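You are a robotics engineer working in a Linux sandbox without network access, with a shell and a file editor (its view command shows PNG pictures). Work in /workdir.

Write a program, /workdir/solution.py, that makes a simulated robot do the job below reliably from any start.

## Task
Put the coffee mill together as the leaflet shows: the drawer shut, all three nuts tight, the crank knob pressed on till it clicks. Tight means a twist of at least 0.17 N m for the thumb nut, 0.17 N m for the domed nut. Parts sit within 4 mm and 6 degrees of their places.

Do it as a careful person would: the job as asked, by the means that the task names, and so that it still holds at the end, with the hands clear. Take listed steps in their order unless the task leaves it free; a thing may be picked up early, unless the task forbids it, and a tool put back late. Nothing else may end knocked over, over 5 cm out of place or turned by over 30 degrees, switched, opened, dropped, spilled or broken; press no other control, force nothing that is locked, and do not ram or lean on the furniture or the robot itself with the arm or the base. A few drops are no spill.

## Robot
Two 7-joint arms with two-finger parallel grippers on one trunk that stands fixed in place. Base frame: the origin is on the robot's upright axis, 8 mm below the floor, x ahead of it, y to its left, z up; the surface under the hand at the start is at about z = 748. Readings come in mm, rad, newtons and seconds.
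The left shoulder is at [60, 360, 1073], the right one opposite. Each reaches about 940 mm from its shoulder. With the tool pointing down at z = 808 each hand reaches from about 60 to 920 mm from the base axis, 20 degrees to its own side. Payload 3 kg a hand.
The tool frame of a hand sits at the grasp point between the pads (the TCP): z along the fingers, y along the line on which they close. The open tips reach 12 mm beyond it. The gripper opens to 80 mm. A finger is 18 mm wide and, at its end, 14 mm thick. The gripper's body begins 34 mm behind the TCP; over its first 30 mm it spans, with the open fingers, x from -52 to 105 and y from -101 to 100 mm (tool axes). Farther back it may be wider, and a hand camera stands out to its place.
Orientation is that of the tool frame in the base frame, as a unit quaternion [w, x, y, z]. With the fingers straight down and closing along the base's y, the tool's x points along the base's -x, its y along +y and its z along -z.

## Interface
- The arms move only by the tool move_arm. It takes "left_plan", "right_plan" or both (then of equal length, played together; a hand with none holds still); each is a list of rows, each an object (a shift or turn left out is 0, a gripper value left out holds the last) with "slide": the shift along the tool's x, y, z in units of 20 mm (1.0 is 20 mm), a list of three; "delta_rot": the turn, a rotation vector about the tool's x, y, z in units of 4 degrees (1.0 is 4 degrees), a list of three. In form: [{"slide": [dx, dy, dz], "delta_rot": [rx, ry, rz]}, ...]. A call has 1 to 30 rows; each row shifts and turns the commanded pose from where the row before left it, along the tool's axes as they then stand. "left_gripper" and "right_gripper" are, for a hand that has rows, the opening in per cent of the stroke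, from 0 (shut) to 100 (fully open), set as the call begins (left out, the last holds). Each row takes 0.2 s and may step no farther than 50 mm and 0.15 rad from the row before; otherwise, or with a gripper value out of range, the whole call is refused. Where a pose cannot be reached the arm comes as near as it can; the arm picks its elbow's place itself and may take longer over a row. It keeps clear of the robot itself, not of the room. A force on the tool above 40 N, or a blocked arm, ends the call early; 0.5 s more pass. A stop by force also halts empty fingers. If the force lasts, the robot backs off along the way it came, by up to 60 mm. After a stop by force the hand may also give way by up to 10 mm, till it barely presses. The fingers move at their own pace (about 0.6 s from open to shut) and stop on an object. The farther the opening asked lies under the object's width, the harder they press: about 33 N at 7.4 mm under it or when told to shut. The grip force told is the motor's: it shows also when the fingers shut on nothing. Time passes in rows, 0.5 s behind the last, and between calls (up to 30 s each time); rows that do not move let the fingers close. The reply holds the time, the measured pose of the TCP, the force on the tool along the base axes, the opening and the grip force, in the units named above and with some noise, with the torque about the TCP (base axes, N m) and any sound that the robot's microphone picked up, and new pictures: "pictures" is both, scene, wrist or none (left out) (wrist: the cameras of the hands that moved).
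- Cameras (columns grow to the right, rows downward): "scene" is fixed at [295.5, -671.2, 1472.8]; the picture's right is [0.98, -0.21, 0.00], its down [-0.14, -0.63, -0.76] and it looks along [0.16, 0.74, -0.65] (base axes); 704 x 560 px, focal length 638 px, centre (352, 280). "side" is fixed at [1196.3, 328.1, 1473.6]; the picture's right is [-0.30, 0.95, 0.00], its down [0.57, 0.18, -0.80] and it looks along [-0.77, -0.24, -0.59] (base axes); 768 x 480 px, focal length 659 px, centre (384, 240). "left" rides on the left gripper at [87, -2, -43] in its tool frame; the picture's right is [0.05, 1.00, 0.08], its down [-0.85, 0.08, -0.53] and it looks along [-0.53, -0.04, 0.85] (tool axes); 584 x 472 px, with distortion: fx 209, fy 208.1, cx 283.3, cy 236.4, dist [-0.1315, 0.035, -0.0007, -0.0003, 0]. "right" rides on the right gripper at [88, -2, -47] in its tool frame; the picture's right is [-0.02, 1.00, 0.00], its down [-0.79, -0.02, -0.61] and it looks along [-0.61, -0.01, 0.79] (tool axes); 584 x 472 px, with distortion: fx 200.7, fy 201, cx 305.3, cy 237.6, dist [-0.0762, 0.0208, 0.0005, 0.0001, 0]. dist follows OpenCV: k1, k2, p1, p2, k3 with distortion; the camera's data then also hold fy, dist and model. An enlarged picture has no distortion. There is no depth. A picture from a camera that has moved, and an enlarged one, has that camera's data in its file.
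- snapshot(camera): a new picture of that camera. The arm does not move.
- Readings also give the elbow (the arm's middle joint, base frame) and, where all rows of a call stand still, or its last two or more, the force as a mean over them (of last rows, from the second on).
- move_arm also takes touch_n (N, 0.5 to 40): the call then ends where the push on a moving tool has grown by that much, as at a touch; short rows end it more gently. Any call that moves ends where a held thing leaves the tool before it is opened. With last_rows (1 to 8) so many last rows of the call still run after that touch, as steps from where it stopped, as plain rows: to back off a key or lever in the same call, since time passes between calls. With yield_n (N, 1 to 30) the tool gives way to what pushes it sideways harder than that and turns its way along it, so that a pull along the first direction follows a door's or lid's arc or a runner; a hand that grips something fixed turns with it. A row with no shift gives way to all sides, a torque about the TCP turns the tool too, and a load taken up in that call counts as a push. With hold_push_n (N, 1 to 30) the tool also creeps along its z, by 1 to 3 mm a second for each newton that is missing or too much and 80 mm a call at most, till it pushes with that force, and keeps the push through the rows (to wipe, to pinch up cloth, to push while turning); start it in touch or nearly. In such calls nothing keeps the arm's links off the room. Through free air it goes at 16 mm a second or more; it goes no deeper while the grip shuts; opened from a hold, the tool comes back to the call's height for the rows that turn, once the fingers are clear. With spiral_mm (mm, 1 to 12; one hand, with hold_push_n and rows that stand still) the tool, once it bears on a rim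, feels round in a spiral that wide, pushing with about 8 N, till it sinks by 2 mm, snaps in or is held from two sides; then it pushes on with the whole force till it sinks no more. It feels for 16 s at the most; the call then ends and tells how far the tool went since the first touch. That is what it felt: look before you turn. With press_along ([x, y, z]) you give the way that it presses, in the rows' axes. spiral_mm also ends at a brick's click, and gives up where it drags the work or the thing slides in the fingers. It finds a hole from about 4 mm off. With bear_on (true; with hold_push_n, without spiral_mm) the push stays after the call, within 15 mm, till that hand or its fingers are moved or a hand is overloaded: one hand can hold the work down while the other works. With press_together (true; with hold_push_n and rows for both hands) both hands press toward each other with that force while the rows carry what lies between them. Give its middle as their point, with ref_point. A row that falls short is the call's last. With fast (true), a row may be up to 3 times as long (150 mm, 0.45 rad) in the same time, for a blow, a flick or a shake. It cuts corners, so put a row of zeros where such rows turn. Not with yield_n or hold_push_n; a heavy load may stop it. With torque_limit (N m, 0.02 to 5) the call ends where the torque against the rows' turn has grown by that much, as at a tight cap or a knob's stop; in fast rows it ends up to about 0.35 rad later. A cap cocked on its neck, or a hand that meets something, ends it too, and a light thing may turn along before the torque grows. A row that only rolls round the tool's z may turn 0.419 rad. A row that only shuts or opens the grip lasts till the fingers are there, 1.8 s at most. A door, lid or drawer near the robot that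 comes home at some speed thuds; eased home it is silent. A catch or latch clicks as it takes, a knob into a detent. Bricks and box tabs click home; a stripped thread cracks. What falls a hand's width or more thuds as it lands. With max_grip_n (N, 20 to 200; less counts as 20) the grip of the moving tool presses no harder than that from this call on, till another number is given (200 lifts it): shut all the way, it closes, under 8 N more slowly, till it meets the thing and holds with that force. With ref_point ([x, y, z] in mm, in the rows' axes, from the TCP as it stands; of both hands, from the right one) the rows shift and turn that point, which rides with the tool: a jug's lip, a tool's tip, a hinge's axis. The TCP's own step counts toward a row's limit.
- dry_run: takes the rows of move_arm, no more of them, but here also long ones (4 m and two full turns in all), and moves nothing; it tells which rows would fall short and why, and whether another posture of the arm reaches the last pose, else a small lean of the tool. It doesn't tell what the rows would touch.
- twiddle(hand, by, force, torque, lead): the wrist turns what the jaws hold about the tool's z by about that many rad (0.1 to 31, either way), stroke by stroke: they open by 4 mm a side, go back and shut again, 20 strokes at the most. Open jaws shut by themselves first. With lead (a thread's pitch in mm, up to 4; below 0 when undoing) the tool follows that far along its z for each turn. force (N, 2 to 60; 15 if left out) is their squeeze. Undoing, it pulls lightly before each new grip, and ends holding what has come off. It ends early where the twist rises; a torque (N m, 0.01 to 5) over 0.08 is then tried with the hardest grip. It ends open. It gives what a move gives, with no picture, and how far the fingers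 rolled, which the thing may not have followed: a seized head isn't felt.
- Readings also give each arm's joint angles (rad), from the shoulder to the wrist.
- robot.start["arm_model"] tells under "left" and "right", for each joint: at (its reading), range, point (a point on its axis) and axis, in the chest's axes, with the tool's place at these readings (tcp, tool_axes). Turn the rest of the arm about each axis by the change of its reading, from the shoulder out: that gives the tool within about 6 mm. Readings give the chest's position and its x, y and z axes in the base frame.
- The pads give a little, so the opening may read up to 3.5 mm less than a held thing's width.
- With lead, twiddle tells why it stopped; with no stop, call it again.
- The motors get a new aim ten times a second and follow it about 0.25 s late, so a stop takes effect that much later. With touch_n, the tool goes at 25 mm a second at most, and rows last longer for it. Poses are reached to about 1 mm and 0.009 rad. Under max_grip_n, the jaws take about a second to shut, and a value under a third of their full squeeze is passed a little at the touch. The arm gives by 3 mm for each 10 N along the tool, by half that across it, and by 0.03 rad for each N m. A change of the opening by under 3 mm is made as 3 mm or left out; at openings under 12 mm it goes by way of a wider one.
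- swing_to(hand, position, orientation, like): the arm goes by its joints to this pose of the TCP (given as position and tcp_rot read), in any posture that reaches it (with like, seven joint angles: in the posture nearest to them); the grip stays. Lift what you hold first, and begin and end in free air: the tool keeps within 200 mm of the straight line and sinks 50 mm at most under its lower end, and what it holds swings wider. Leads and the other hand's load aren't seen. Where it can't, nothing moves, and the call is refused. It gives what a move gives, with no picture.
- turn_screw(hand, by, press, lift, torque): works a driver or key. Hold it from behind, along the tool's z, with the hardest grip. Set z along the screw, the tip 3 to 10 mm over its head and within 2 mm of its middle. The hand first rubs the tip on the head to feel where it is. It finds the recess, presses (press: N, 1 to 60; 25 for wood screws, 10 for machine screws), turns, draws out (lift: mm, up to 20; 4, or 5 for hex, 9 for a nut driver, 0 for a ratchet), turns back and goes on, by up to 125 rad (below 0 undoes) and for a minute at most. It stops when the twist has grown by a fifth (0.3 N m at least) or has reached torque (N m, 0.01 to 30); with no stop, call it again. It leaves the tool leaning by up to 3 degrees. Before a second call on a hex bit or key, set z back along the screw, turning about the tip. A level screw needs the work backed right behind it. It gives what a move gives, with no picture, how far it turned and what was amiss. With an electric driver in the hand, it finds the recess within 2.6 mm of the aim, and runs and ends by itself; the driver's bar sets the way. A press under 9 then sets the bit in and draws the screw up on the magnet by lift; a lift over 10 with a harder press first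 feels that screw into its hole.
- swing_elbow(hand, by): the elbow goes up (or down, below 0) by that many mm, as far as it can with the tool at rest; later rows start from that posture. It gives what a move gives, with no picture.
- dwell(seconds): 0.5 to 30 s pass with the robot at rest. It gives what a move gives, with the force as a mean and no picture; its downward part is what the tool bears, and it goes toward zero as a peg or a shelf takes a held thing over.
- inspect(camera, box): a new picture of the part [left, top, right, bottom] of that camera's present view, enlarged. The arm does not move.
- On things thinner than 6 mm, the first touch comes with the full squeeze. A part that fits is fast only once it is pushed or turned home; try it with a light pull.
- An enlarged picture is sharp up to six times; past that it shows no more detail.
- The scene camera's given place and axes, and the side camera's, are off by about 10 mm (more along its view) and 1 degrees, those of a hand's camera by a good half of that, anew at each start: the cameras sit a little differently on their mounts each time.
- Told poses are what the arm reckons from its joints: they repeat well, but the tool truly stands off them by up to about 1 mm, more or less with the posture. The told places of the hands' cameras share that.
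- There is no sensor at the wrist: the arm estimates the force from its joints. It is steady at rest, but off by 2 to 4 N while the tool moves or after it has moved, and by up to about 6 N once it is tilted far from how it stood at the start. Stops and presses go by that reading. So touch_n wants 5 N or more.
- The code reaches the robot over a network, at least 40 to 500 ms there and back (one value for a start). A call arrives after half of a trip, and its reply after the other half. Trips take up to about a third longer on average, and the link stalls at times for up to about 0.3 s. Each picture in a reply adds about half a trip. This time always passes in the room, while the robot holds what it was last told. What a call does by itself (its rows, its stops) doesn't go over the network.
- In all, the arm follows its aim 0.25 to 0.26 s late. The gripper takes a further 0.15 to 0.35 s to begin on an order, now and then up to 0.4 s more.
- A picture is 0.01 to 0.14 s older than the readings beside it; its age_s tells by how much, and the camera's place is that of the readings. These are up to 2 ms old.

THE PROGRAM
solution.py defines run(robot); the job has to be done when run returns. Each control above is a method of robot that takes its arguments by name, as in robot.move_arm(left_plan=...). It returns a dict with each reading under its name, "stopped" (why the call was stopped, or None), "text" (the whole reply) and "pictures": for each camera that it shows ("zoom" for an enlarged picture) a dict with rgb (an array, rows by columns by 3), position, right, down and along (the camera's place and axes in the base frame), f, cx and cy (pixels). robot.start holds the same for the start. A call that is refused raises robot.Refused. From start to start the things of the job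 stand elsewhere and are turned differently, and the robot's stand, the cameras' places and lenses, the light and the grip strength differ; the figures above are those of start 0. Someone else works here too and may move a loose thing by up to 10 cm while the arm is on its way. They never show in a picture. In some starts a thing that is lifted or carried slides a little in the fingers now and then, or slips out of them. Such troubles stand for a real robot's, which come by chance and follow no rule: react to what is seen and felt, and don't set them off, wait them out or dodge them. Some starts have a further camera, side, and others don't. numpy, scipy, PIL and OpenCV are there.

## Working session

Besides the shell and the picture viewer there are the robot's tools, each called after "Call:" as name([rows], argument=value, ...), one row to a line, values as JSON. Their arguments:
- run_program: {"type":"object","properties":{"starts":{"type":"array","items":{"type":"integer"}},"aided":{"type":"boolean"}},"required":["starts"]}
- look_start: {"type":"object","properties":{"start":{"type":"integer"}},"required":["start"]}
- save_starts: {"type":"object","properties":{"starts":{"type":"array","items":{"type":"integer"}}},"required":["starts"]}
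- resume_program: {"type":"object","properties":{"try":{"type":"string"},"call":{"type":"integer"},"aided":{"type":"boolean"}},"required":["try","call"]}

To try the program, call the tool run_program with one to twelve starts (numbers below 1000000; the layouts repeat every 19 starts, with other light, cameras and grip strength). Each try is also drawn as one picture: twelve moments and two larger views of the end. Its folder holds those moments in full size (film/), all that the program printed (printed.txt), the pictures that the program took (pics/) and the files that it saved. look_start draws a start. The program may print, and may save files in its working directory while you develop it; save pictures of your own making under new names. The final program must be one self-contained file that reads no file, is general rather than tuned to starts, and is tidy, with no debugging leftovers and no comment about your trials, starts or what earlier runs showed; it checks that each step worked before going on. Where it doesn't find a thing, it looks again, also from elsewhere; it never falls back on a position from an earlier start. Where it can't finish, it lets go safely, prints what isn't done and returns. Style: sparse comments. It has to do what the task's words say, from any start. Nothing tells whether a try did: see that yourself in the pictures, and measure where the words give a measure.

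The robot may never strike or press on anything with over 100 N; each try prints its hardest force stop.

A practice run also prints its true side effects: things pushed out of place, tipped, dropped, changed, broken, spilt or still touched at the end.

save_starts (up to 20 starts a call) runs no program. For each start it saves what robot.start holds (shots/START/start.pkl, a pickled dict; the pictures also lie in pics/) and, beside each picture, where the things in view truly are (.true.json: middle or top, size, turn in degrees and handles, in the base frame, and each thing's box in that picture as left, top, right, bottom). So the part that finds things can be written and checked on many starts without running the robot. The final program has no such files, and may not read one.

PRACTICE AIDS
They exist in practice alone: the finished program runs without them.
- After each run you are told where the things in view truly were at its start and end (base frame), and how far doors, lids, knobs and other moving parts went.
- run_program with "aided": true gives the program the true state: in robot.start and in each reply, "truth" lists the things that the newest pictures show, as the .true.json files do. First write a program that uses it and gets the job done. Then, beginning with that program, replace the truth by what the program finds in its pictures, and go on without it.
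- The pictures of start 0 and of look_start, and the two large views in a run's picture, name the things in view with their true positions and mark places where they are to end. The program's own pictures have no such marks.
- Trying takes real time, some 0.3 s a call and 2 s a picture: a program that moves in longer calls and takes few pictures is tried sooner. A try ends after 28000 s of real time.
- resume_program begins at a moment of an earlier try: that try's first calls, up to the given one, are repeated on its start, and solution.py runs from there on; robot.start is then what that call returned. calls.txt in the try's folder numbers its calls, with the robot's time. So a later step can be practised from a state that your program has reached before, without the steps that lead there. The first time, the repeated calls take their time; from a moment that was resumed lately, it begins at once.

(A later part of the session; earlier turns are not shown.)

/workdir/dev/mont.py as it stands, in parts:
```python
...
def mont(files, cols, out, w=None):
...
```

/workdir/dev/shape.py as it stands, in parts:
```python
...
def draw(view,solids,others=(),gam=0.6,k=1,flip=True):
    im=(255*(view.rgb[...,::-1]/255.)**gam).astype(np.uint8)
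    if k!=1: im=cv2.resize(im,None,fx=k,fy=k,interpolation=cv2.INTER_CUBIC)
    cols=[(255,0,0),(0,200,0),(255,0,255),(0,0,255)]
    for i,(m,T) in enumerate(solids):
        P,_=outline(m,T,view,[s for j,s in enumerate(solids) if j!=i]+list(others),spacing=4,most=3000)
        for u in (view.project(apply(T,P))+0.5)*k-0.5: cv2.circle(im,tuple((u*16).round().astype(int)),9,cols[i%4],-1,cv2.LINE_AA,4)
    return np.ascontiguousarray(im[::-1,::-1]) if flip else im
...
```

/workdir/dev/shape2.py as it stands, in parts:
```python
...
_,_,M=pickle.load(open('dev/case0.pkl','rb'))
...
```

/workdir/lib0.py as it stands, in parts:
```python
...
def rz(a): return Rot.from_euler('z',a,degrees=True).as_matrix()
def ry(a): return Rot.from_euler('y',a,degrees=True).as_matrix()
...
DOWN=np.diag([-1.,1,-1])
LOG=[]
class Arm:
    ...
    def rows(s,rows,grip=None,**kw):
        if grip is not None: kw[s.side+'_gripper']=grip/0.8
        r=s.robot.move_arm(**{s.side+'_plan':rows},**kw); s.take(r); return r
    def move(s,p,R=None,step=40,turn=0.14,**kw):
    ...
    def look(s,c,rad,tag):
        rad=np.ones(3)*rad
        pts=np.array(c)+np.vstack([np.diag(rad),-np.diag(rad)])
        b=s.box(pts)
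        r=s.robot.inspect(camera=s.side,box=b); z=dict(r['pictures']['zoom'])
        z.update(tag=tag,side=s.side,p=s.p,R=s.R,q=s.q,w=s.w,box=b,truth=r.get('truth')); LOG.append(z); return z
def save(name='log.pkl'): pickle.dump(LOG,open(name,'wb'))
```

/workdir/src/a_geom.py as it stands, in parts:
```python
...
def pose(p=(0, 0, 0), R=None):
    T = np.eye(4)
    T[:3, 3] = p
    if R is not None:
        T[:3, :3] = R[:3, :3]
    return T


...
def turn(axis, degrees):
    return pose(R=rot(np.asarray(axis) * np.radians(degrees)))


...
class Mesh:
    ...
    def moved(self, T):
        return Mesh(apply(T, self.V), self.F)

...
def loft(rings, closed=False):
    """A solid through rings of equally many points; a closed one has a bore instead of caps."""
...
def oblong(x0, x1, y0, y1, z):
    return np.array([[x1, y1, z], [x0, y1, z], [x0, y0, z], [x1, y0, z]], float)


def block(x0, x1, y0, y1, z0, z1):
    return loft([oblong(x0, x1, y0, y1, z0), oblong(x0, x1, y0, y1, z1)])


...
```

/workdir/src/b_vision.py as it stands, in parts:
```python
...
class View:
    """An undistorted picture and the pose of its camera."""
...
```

View /workdir/v/a.png

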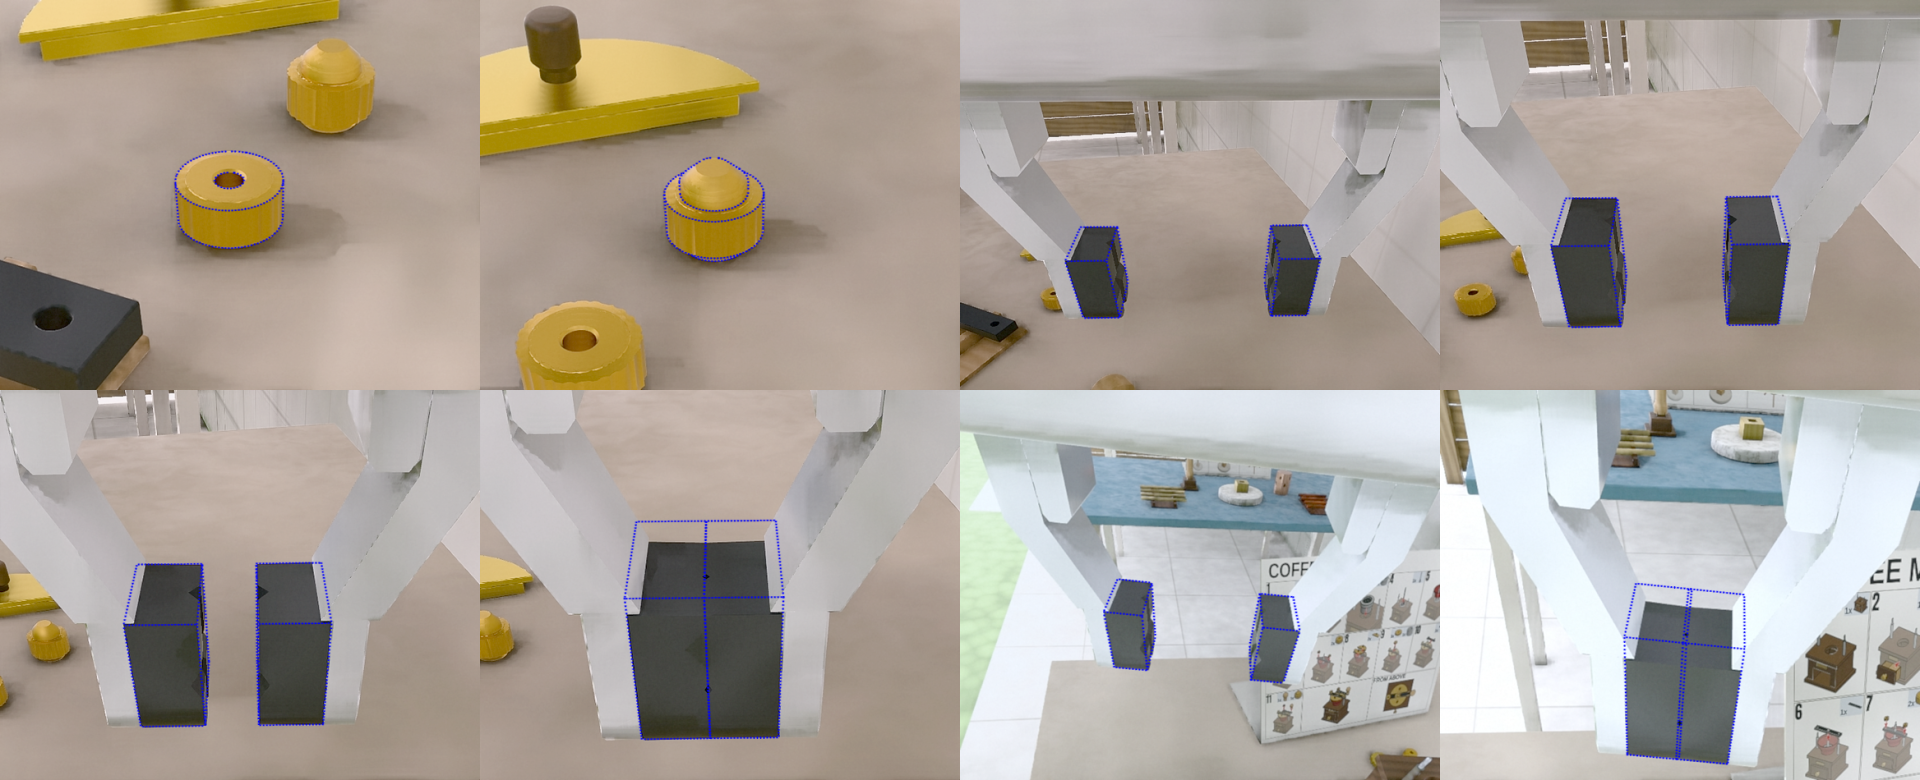

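View /workdir/v/b.png

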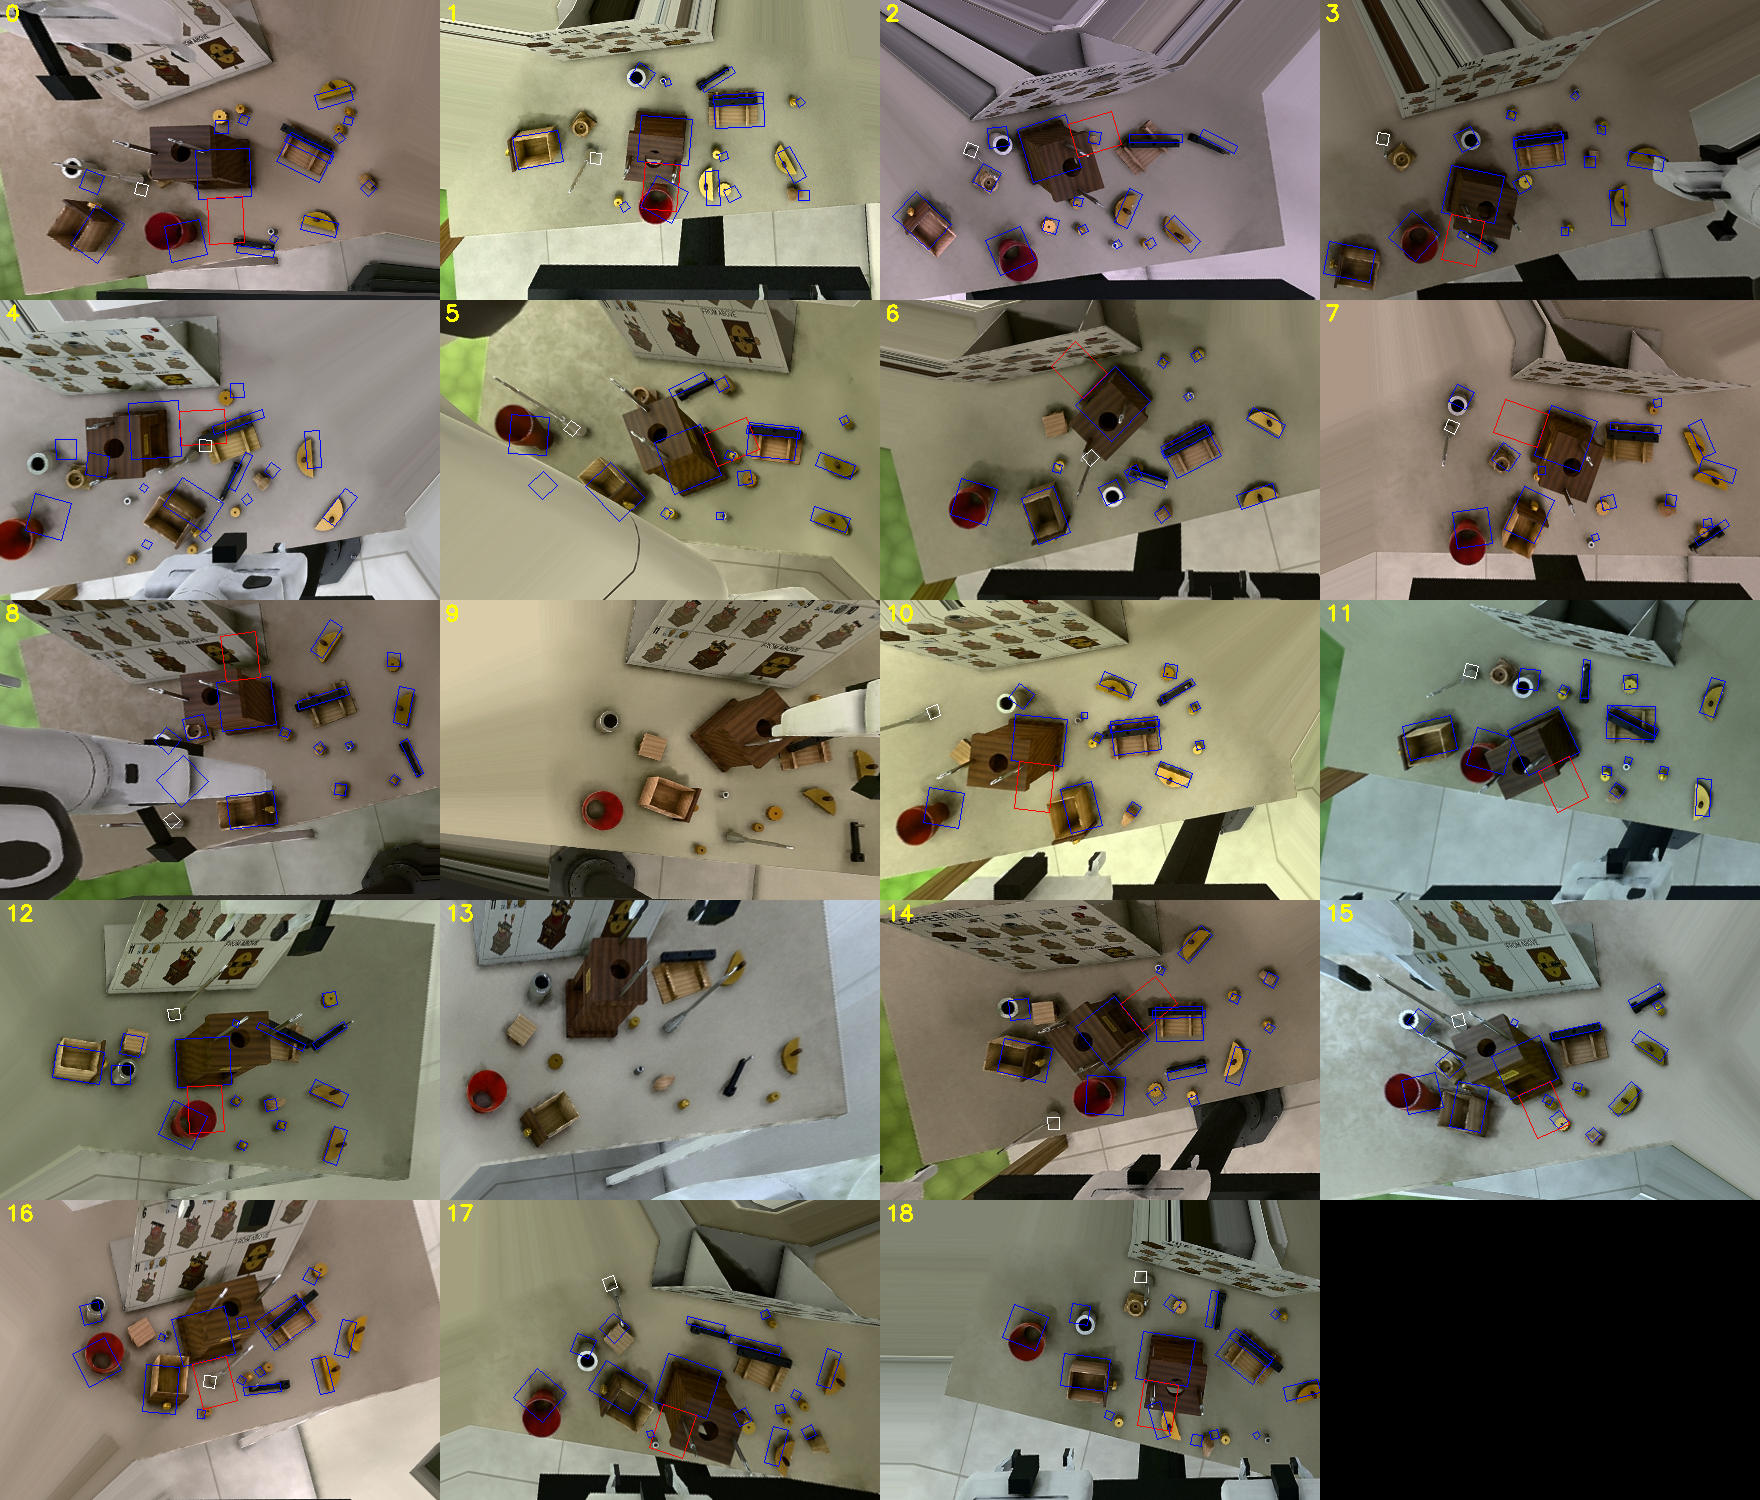

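```bash
cd /workdir; cat > solution.py <<'E'
import sys; sys.path.insert(0,'/workdir')
from lib0 import *
def show(A,t): print(t,A.p,A.F,A.r[A.side+'_torque'],A.w,A.r[A.side+'_finger_force'],A.r['stopped'],[l for l in A.r['text'].split('\n') if not l.startswith(('left','right','chest','t:','truth'))])
def run(robot):
    L,R=Arm(robot,'left'),Arm(robot,'right')
    R.move([500,-230,1020],rz(0)@DOWN)
    L.move([500,170,1250],rz(-90)@DOWN); L.rows([{}])
    L.look(R.p+[-20,0,80],130,'hand'); LOG[-1]['other']=(R.p,R.R)
    R.move([500,-230,1020],rz(90)@DOWN); R.rows([{}])
    L.look(R.p+[0,0,80],130,'hand'); LOG[-1]['other']=(R.p,R.R)
    R.move([500,-130,1120],rz(90)@ry(-90)@DOWN); R.rows([{}])
    L.look(R.p+[0,-60,20],130,'hand'); LOG[-1]['other']=(R.p,R.R)
    R.move([500,-330,1000],DOWN)
    L.move([400,400,1100],DOWN)
    A=R
    for tilt in (0,-60,-75,25,35):
        A.move([600,-370,880],ry(tilt)@DOWN,grip=20)
        A.move([600,-370,830],ry(tilt)@DOWN); A.rows([{}])
        A.move([600,-370,750],ry(tilt)@DOWN,step=3,touch_n=7); show(A,f'tilt {tilt}'); print(A.q)
        A.rows([{}]); show(A,'zero')
        if tilt==0:
            A.rows([{}]); show(A,'zero')
            A.rows([{'slide':[0,0,-0.5]},{}]); show(A,'up10')
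            A.rows([{'slide':[0,0,0.05]}]*20,touch_n=6); show(A,'slow')
            A.rows([{'slide':[0,0,0.05]},{}]); show(A,'1mm')
            A.rows([{'slide':[0,0,0.05]},{}]); show(A,'1mm')
            A.rows([{'slide':[0,0,0.05]},{}]); show(A,'1mm')
            A.rows([{'slide':[0,0,-0.5]},{}]); show(A,'up10')
            A.rows([{}]*10,hold_push_n=10); show(A,'push')
            A.rows([{}]); show(A,'zero')
            A.rows([{'slide':[0,0,-0.5]},{}]); show(A,'up10')
        A.move([600,-370,880])
    R.move([400,-400,1100],DOWN)
    A=L
    c=np.array([517.7,129.2,748]); Rc=rz(-87.3)
    g=c+Rc@[0,42.5,92]; Rg=Rc@DOWN
    A.move(g+[0,0,120],Rg,grip=52); A.rows([{}])
    A.move(g+[0,0,60],Rg); A.move(g,Rg,step=3,touch_n=8); show(A,'case')
    A.look(g,80,'grasp')
    if not A.r['stopped']:
        A.rows([{}],grip=0); show(A,'grip')
        A.move(g+[0,0,40],Rg,step=10); A.rows([{}]*3); show(A,'lift'); A.look(g,80,'grasp')
        print([t for t in robot.snapshot(camera='scene')['truth'] if t['name']=='mill case'])
        Rc=rz(-87.3-50); g=c+[0,-25,0]+Rc@[0,42.5,92]; Rg=Rc@DOWN
        A.move(g+[0,0,40],Rg,turn=0.07)
        A.move(g-[0,0,3],Rg,step=3,touch_n=10); show(A,'down')
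        A.rows([{}],grip=52)
    A.move(A.p+[0,0,150])
    save()
E
```

```text
(no output)
```

Call:
run_program(starts=[0], aided=true)

```text
start 0: the program ran to its end; ended at 128 s after 69 calls; force stops 0; side effects: none; picture: runs/006_start0/film.png
truly, at the start (base frame, mm): mill case middle [518.0, 129.0, 829.0], turned -87.0 degrees; grounds drawer middle [349.0, 480.0, 771.0], turned 56.0 degrees; burr ring middle [494.0, 494.0, 764.0], turned -21.0 degrees; burr spindle middle [474.0, 357.0, 818.0], turned 75.0 degrees; bean hopper middle [331.0, 234.0, 771.0], turned -78.0 degrees; bridge bar middle [586.0, -109.0, 765.0], turned -116.0 degrees; half lid middle [371.0, -138.0, 760.0], turned -104.0 degrees; half lid middle [730.0, -178.0, 760.0], turned -74.0 degrees; spacer sleeve middle [336.0, -11.0, 754.0], turned 142.0 degrees; setting ring middle [647.0, 134.0, 752.0], turned -1.0 degrees; crank arm middle [301.0, 41.0, 760.0], turned -98.0 degrees; thumb nut middle [667.0, 73.0, 754.0], turned 68.0 degrees; thumb nut middle [616.0, -193.0, 754.0], turned 39.0 degrees; domed nut middle [665.0, -218.0, 757.0], turned 74.0 degrees; crank knob middle [476.0, -273.0, 762.0], turned -137.0 degrees; parts rest middle [563.0, -98.0, 754.0], turned -116.0 degrees
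truly, at the end (base frame, mm): mill case middle [519.0, 103.0, 829.0], turned -136.0 degrees; grounds drawer middle [349.0, 480.0, 771.0], turned 56.0 degrees; burr ring middle [494.0, 494.0, 764.0], turned -21.0 degrees; burr spindle middle [474.0, 357.0, 818.0], turned 75.0 degrees; bean hopper middle [331.0, 234.0, 771.0], turned -78.0 degrees; bridge bar middle [586.0, -109.0, 765.0], turned -116.0 degrees; half lid middle [371.0, -138.0, 760.0], turned -104.0 degrees; half lid middle [730.0, -178.0, 760.0], turned -74.0 degrees; spacer sleeve middle [336.0, -11.0, 754.0], turned 142.0 degrees; setting ring middle [647.0, 134.0, 752.0], turned -1.0 degrees; crank arm middle [301.0, 41.0, 760.0], turned -98.0 degrees; thumb nut middle [667.0, 73.0, 754.0], turned 68.0 degrees; thumb nut middle [616.0, -193.0, 754.0], turned 39.0 degrees; domed nut middle [665.0, -218.0, 757.0], turned 74.0 degrees; crank knob middle [476.0, -273.0, 762.0], turned -137.0 degrees; parts rest middle [563.0, -98.0, 754.0], turned -116.0 degrees
 None []
zero [ 600.5 -370.1  759.9] [-6.  -1.  11.1] [0.15, -0.01, 0.09] 20.3 0.0 None []
up10 [ 600.5 -370.   765.4] [-0.4  0.4 -0.9] [-0.14, -0.08, 0.12] 20.3 0.1 None []
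tilt -60 [ 601.2 -369.2  867.3] [-0.8  1.5 -2.6] [-0.01, -0.47, -0.06] 20.3 0.1 None []
[ 1.52   1.244 -1.26   2.485  2.855  0.817 -1.703]
zero [ 601.2 -369.2  867.3] [-0.9  1.5 -2.6] [-0.01, -0.48, -0.06] 20.3 0.0 None []
tilt -75 [ 606.4 -370.3  866.1] [ 0.4  2.  -1.9] [-0.05, -0.43, -0.02] 20.3 0.1 None []
[ 1.459  1.141 -1.246  2.471  2.866  0.819 -1.827]
zero [ 606.3 -370.3  866.6] [ 0.6  1.5 -2.3] [-0.07, -0.48, -0.02] 20.3 0.1 None []
STOP stopped in row 25 (right hand): the force on the tool changed by as much as was asked; the commanded pose now lies on the row's line, as far along as the tool got
tilt 25 [ 598.9 -369.5  762.8] [-2.   1.8 -0.9] [-0.42, -0.11, 0.08] 20.3 0.1 stopped in row 25 (right hand): the force on the tool changed by as much as was asked; the commanded pose now lies on the row's line, as far along as the tool got ["stopped in row 25 (right hand): the force on the tool changed by as much as was asked; the commanded pose now lies on the row's line, as far along as the tool got"]
[ 0.888  1.157 -1.047  1.789  0.939  1.368 -0.574]
zero [ 599.  -369.6  762.9] [-2.1  1.9 -1. ] [-0.42, -0.11, 0.09] 20.3 0.1 None []
STOP stopped in row 25 (right hand): the force on the tool changed by as much as was asked; the commanded pose now lies on the row's line, as far along as the tool got
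tilt 35 [ 600.5 -368.9  763.1] [-1.4 -0.9 -1.4] [-0.09, -0.1, -0.01] 20.3 0.0 stopped in row 25 (right hand): the force on the tool changed by as much as was asked; the commanded pose now lies on the row's line, as far along as the tool got ["stopped in row 25 (right hand): the force on the tool changed by as much as was asked; the commanded pose now lies on the row's line, as far along as the tool got"]
[ 0.791  1.208 -1.018  1.618  0.843  1.557 -0.52 ]
zero [ 600.5 -369.1  763.1] [-1.4 -1.2 -1.9] [-0.1, -0.09, -0.02] 20.3 0.1 None []
case [560.6 129.6 840.6] [ 0.  -2.6  1.8] [0.2, 0.06, 0.33] 51.9 0.0 None []
grip [560.5 129.8 840.5] [ 0.2 -2.6  1.9] [0.2, 0.12, 0.28] 41.5 33.4 None []
lift [560.8 131.6 880.1] [ -0.3  -1.6 -12.2] [0.11, -0.45, 0.04] 41.2 32.6 None []
[{'name': 'mill case', 'centre': [519.0, 129.0, 867.0], 'size': [149.0, 134.0, 162.0], 'yaw': -86.0, 'tilt': 1, 'foot_top_z': [784.0, 950.0]}]
down [547.2  71.9 841.3] [ 1.  -3.  -2.2] [0.06, 0.02, 0.31] 41.2 32.7 None []
```

```bash
cd /workdir; cat > dev/t.py <<'E'
from shape2 import *
L=pickle.load(open('runs/006_start0/log.pkl','rb'))
ims=[]
def hand(w):
    f=loft([oblong(-10.5,10.5,w/2+14,w/2+36,-34),oblong(-10.5,10.5,w/2+20,w/2+36,-26),oblong(-9,9,w/2+8,w/2+15.5,-5.3)])+block(-8.7,8.7,w/2,w/2+13.6,-5.3,12)
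    return f+f.moved(turn(EZ,180))+block(-31,31,-102,102,-100,-34)+block(75,105,-17,15,-75,-45)
for z in L:
    v=View(z,M['left'])
    ims.append(draw(v,[(hand(80),pose(*z['other']))] if 'other' in z else []))
mont(ims,3,'v/a.png')
E
python3 dev/t.py
```

```text
(no output)
```

View /workdir/v/a.png

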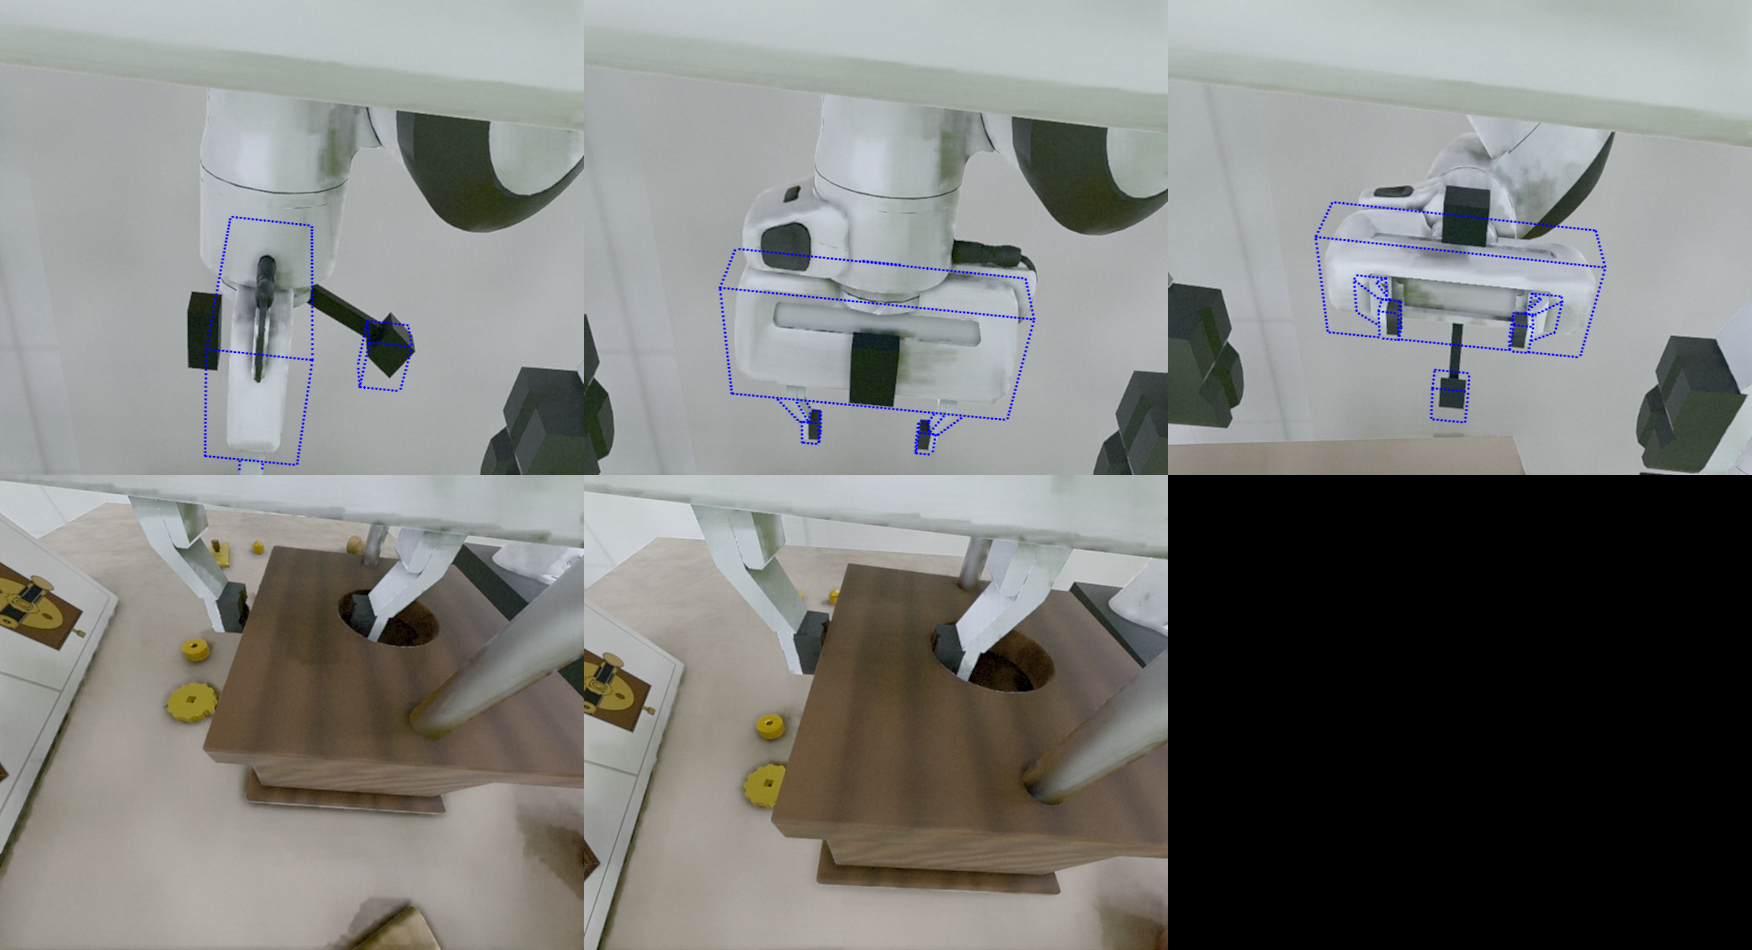

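```bash
cd /workdir; cut -c1-420 runs/006_start0/printed.txt | head -16
```

```text
STOP stopped in row 25 (right hand): the force on the tool changed by as much as was asked; the commanded pose now lies on the row's line, as far along as the tool got
tilt 0 [ 600.6 -370.1  760.1] [ 0.5  2.  -1.3] [-0.28, 0.1, -0.02] 20.3 0.3 stopped in row 25 (right hand): the force on the tool changed by as much as was asked; the commanded pose now lies on the row's line, as far along as the tool got ["stopped in row 25 (right hand): the force on the tool changed by as much as was asked; the commanded pose now lies on the row's line, as far along as the tool got"]
[-0.08   0.564  0.052  2.215 -0.079  0.365  0.04 ]
zero [ 600.6 -370.1  760.1] [ 0.4  1.9 -1.3] [-0.27, 0.09, -0.03] 20.3 0.0 None []
zero [ 600.6 -370.1  760.1] [ 0.4  1.9 -1.4] [-0.27, 0.08, -0.02] 20.3 0.1 None []
up10 [ 600.  -370.1  770.4] [-1.3  1.  -1.3] [-0.09, -0.21, -0.03] 20.3 0.1 None []
slow [ 600.2 -370.   760. ] [-1.3  1.3 -0.1] [-0.22, -0.21, -0.13] 20.3 0.1 stopped in row 13 (right hand): the force on the tool changed by as much as was asked; the commanded pose now lies on the row's line, as far along as the tool got ["stopped in row 13 (right hand): the force on the tool changed by as much as was asked; the commanded pose now lies on the row's line, as far along as the tool got"]
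1mm [ 600.3 -370.   760. ] [-2.   1.2  2.4] [-0.23, -0.18, -0.12] 20.3 0.1 None []
1mm [ 600.3 -370.   760. ] [-3.   1.3  4.7] [-0.22, -0.15, -0.15] 20.3 0.0 None []
1mm [ 600.3 -370.   760. ] [-3.9  1.2  7. ] [-0.22, -0.11, -0.15] 20.3 0.0 None []
up10 [ 600.4 -370.   766.7] [-1.1  0.1 -1. ] [0.07, -0.12, -0.02] 20.3 0.0 None []
push [ 600.5 -370.1  759.9] [-6.  -1.1 11.1] [0.15, -0.01, 0.11] 20.3 0.1 None []
zero [ 600.5 -370.1  759.9] [-6.  -1.  11.1] [0.15, -0.01, 0.09] 20.3 0.0 None []
up10 [ 600.5 -370.   765.4] [-0.4  0.4 -0.9] [-0.14, -0.08, 0.12] 20.3 0.1 None []
tilt -60 [ 601.2 -369.2  867.3] [-0.8  1.5 -2.6] [-0.01, -0.47, -0.06] 20.3 0.1 None []
[ 1.52   1.244 -1.26   2.485  2.855  0.817 -1.703]
```

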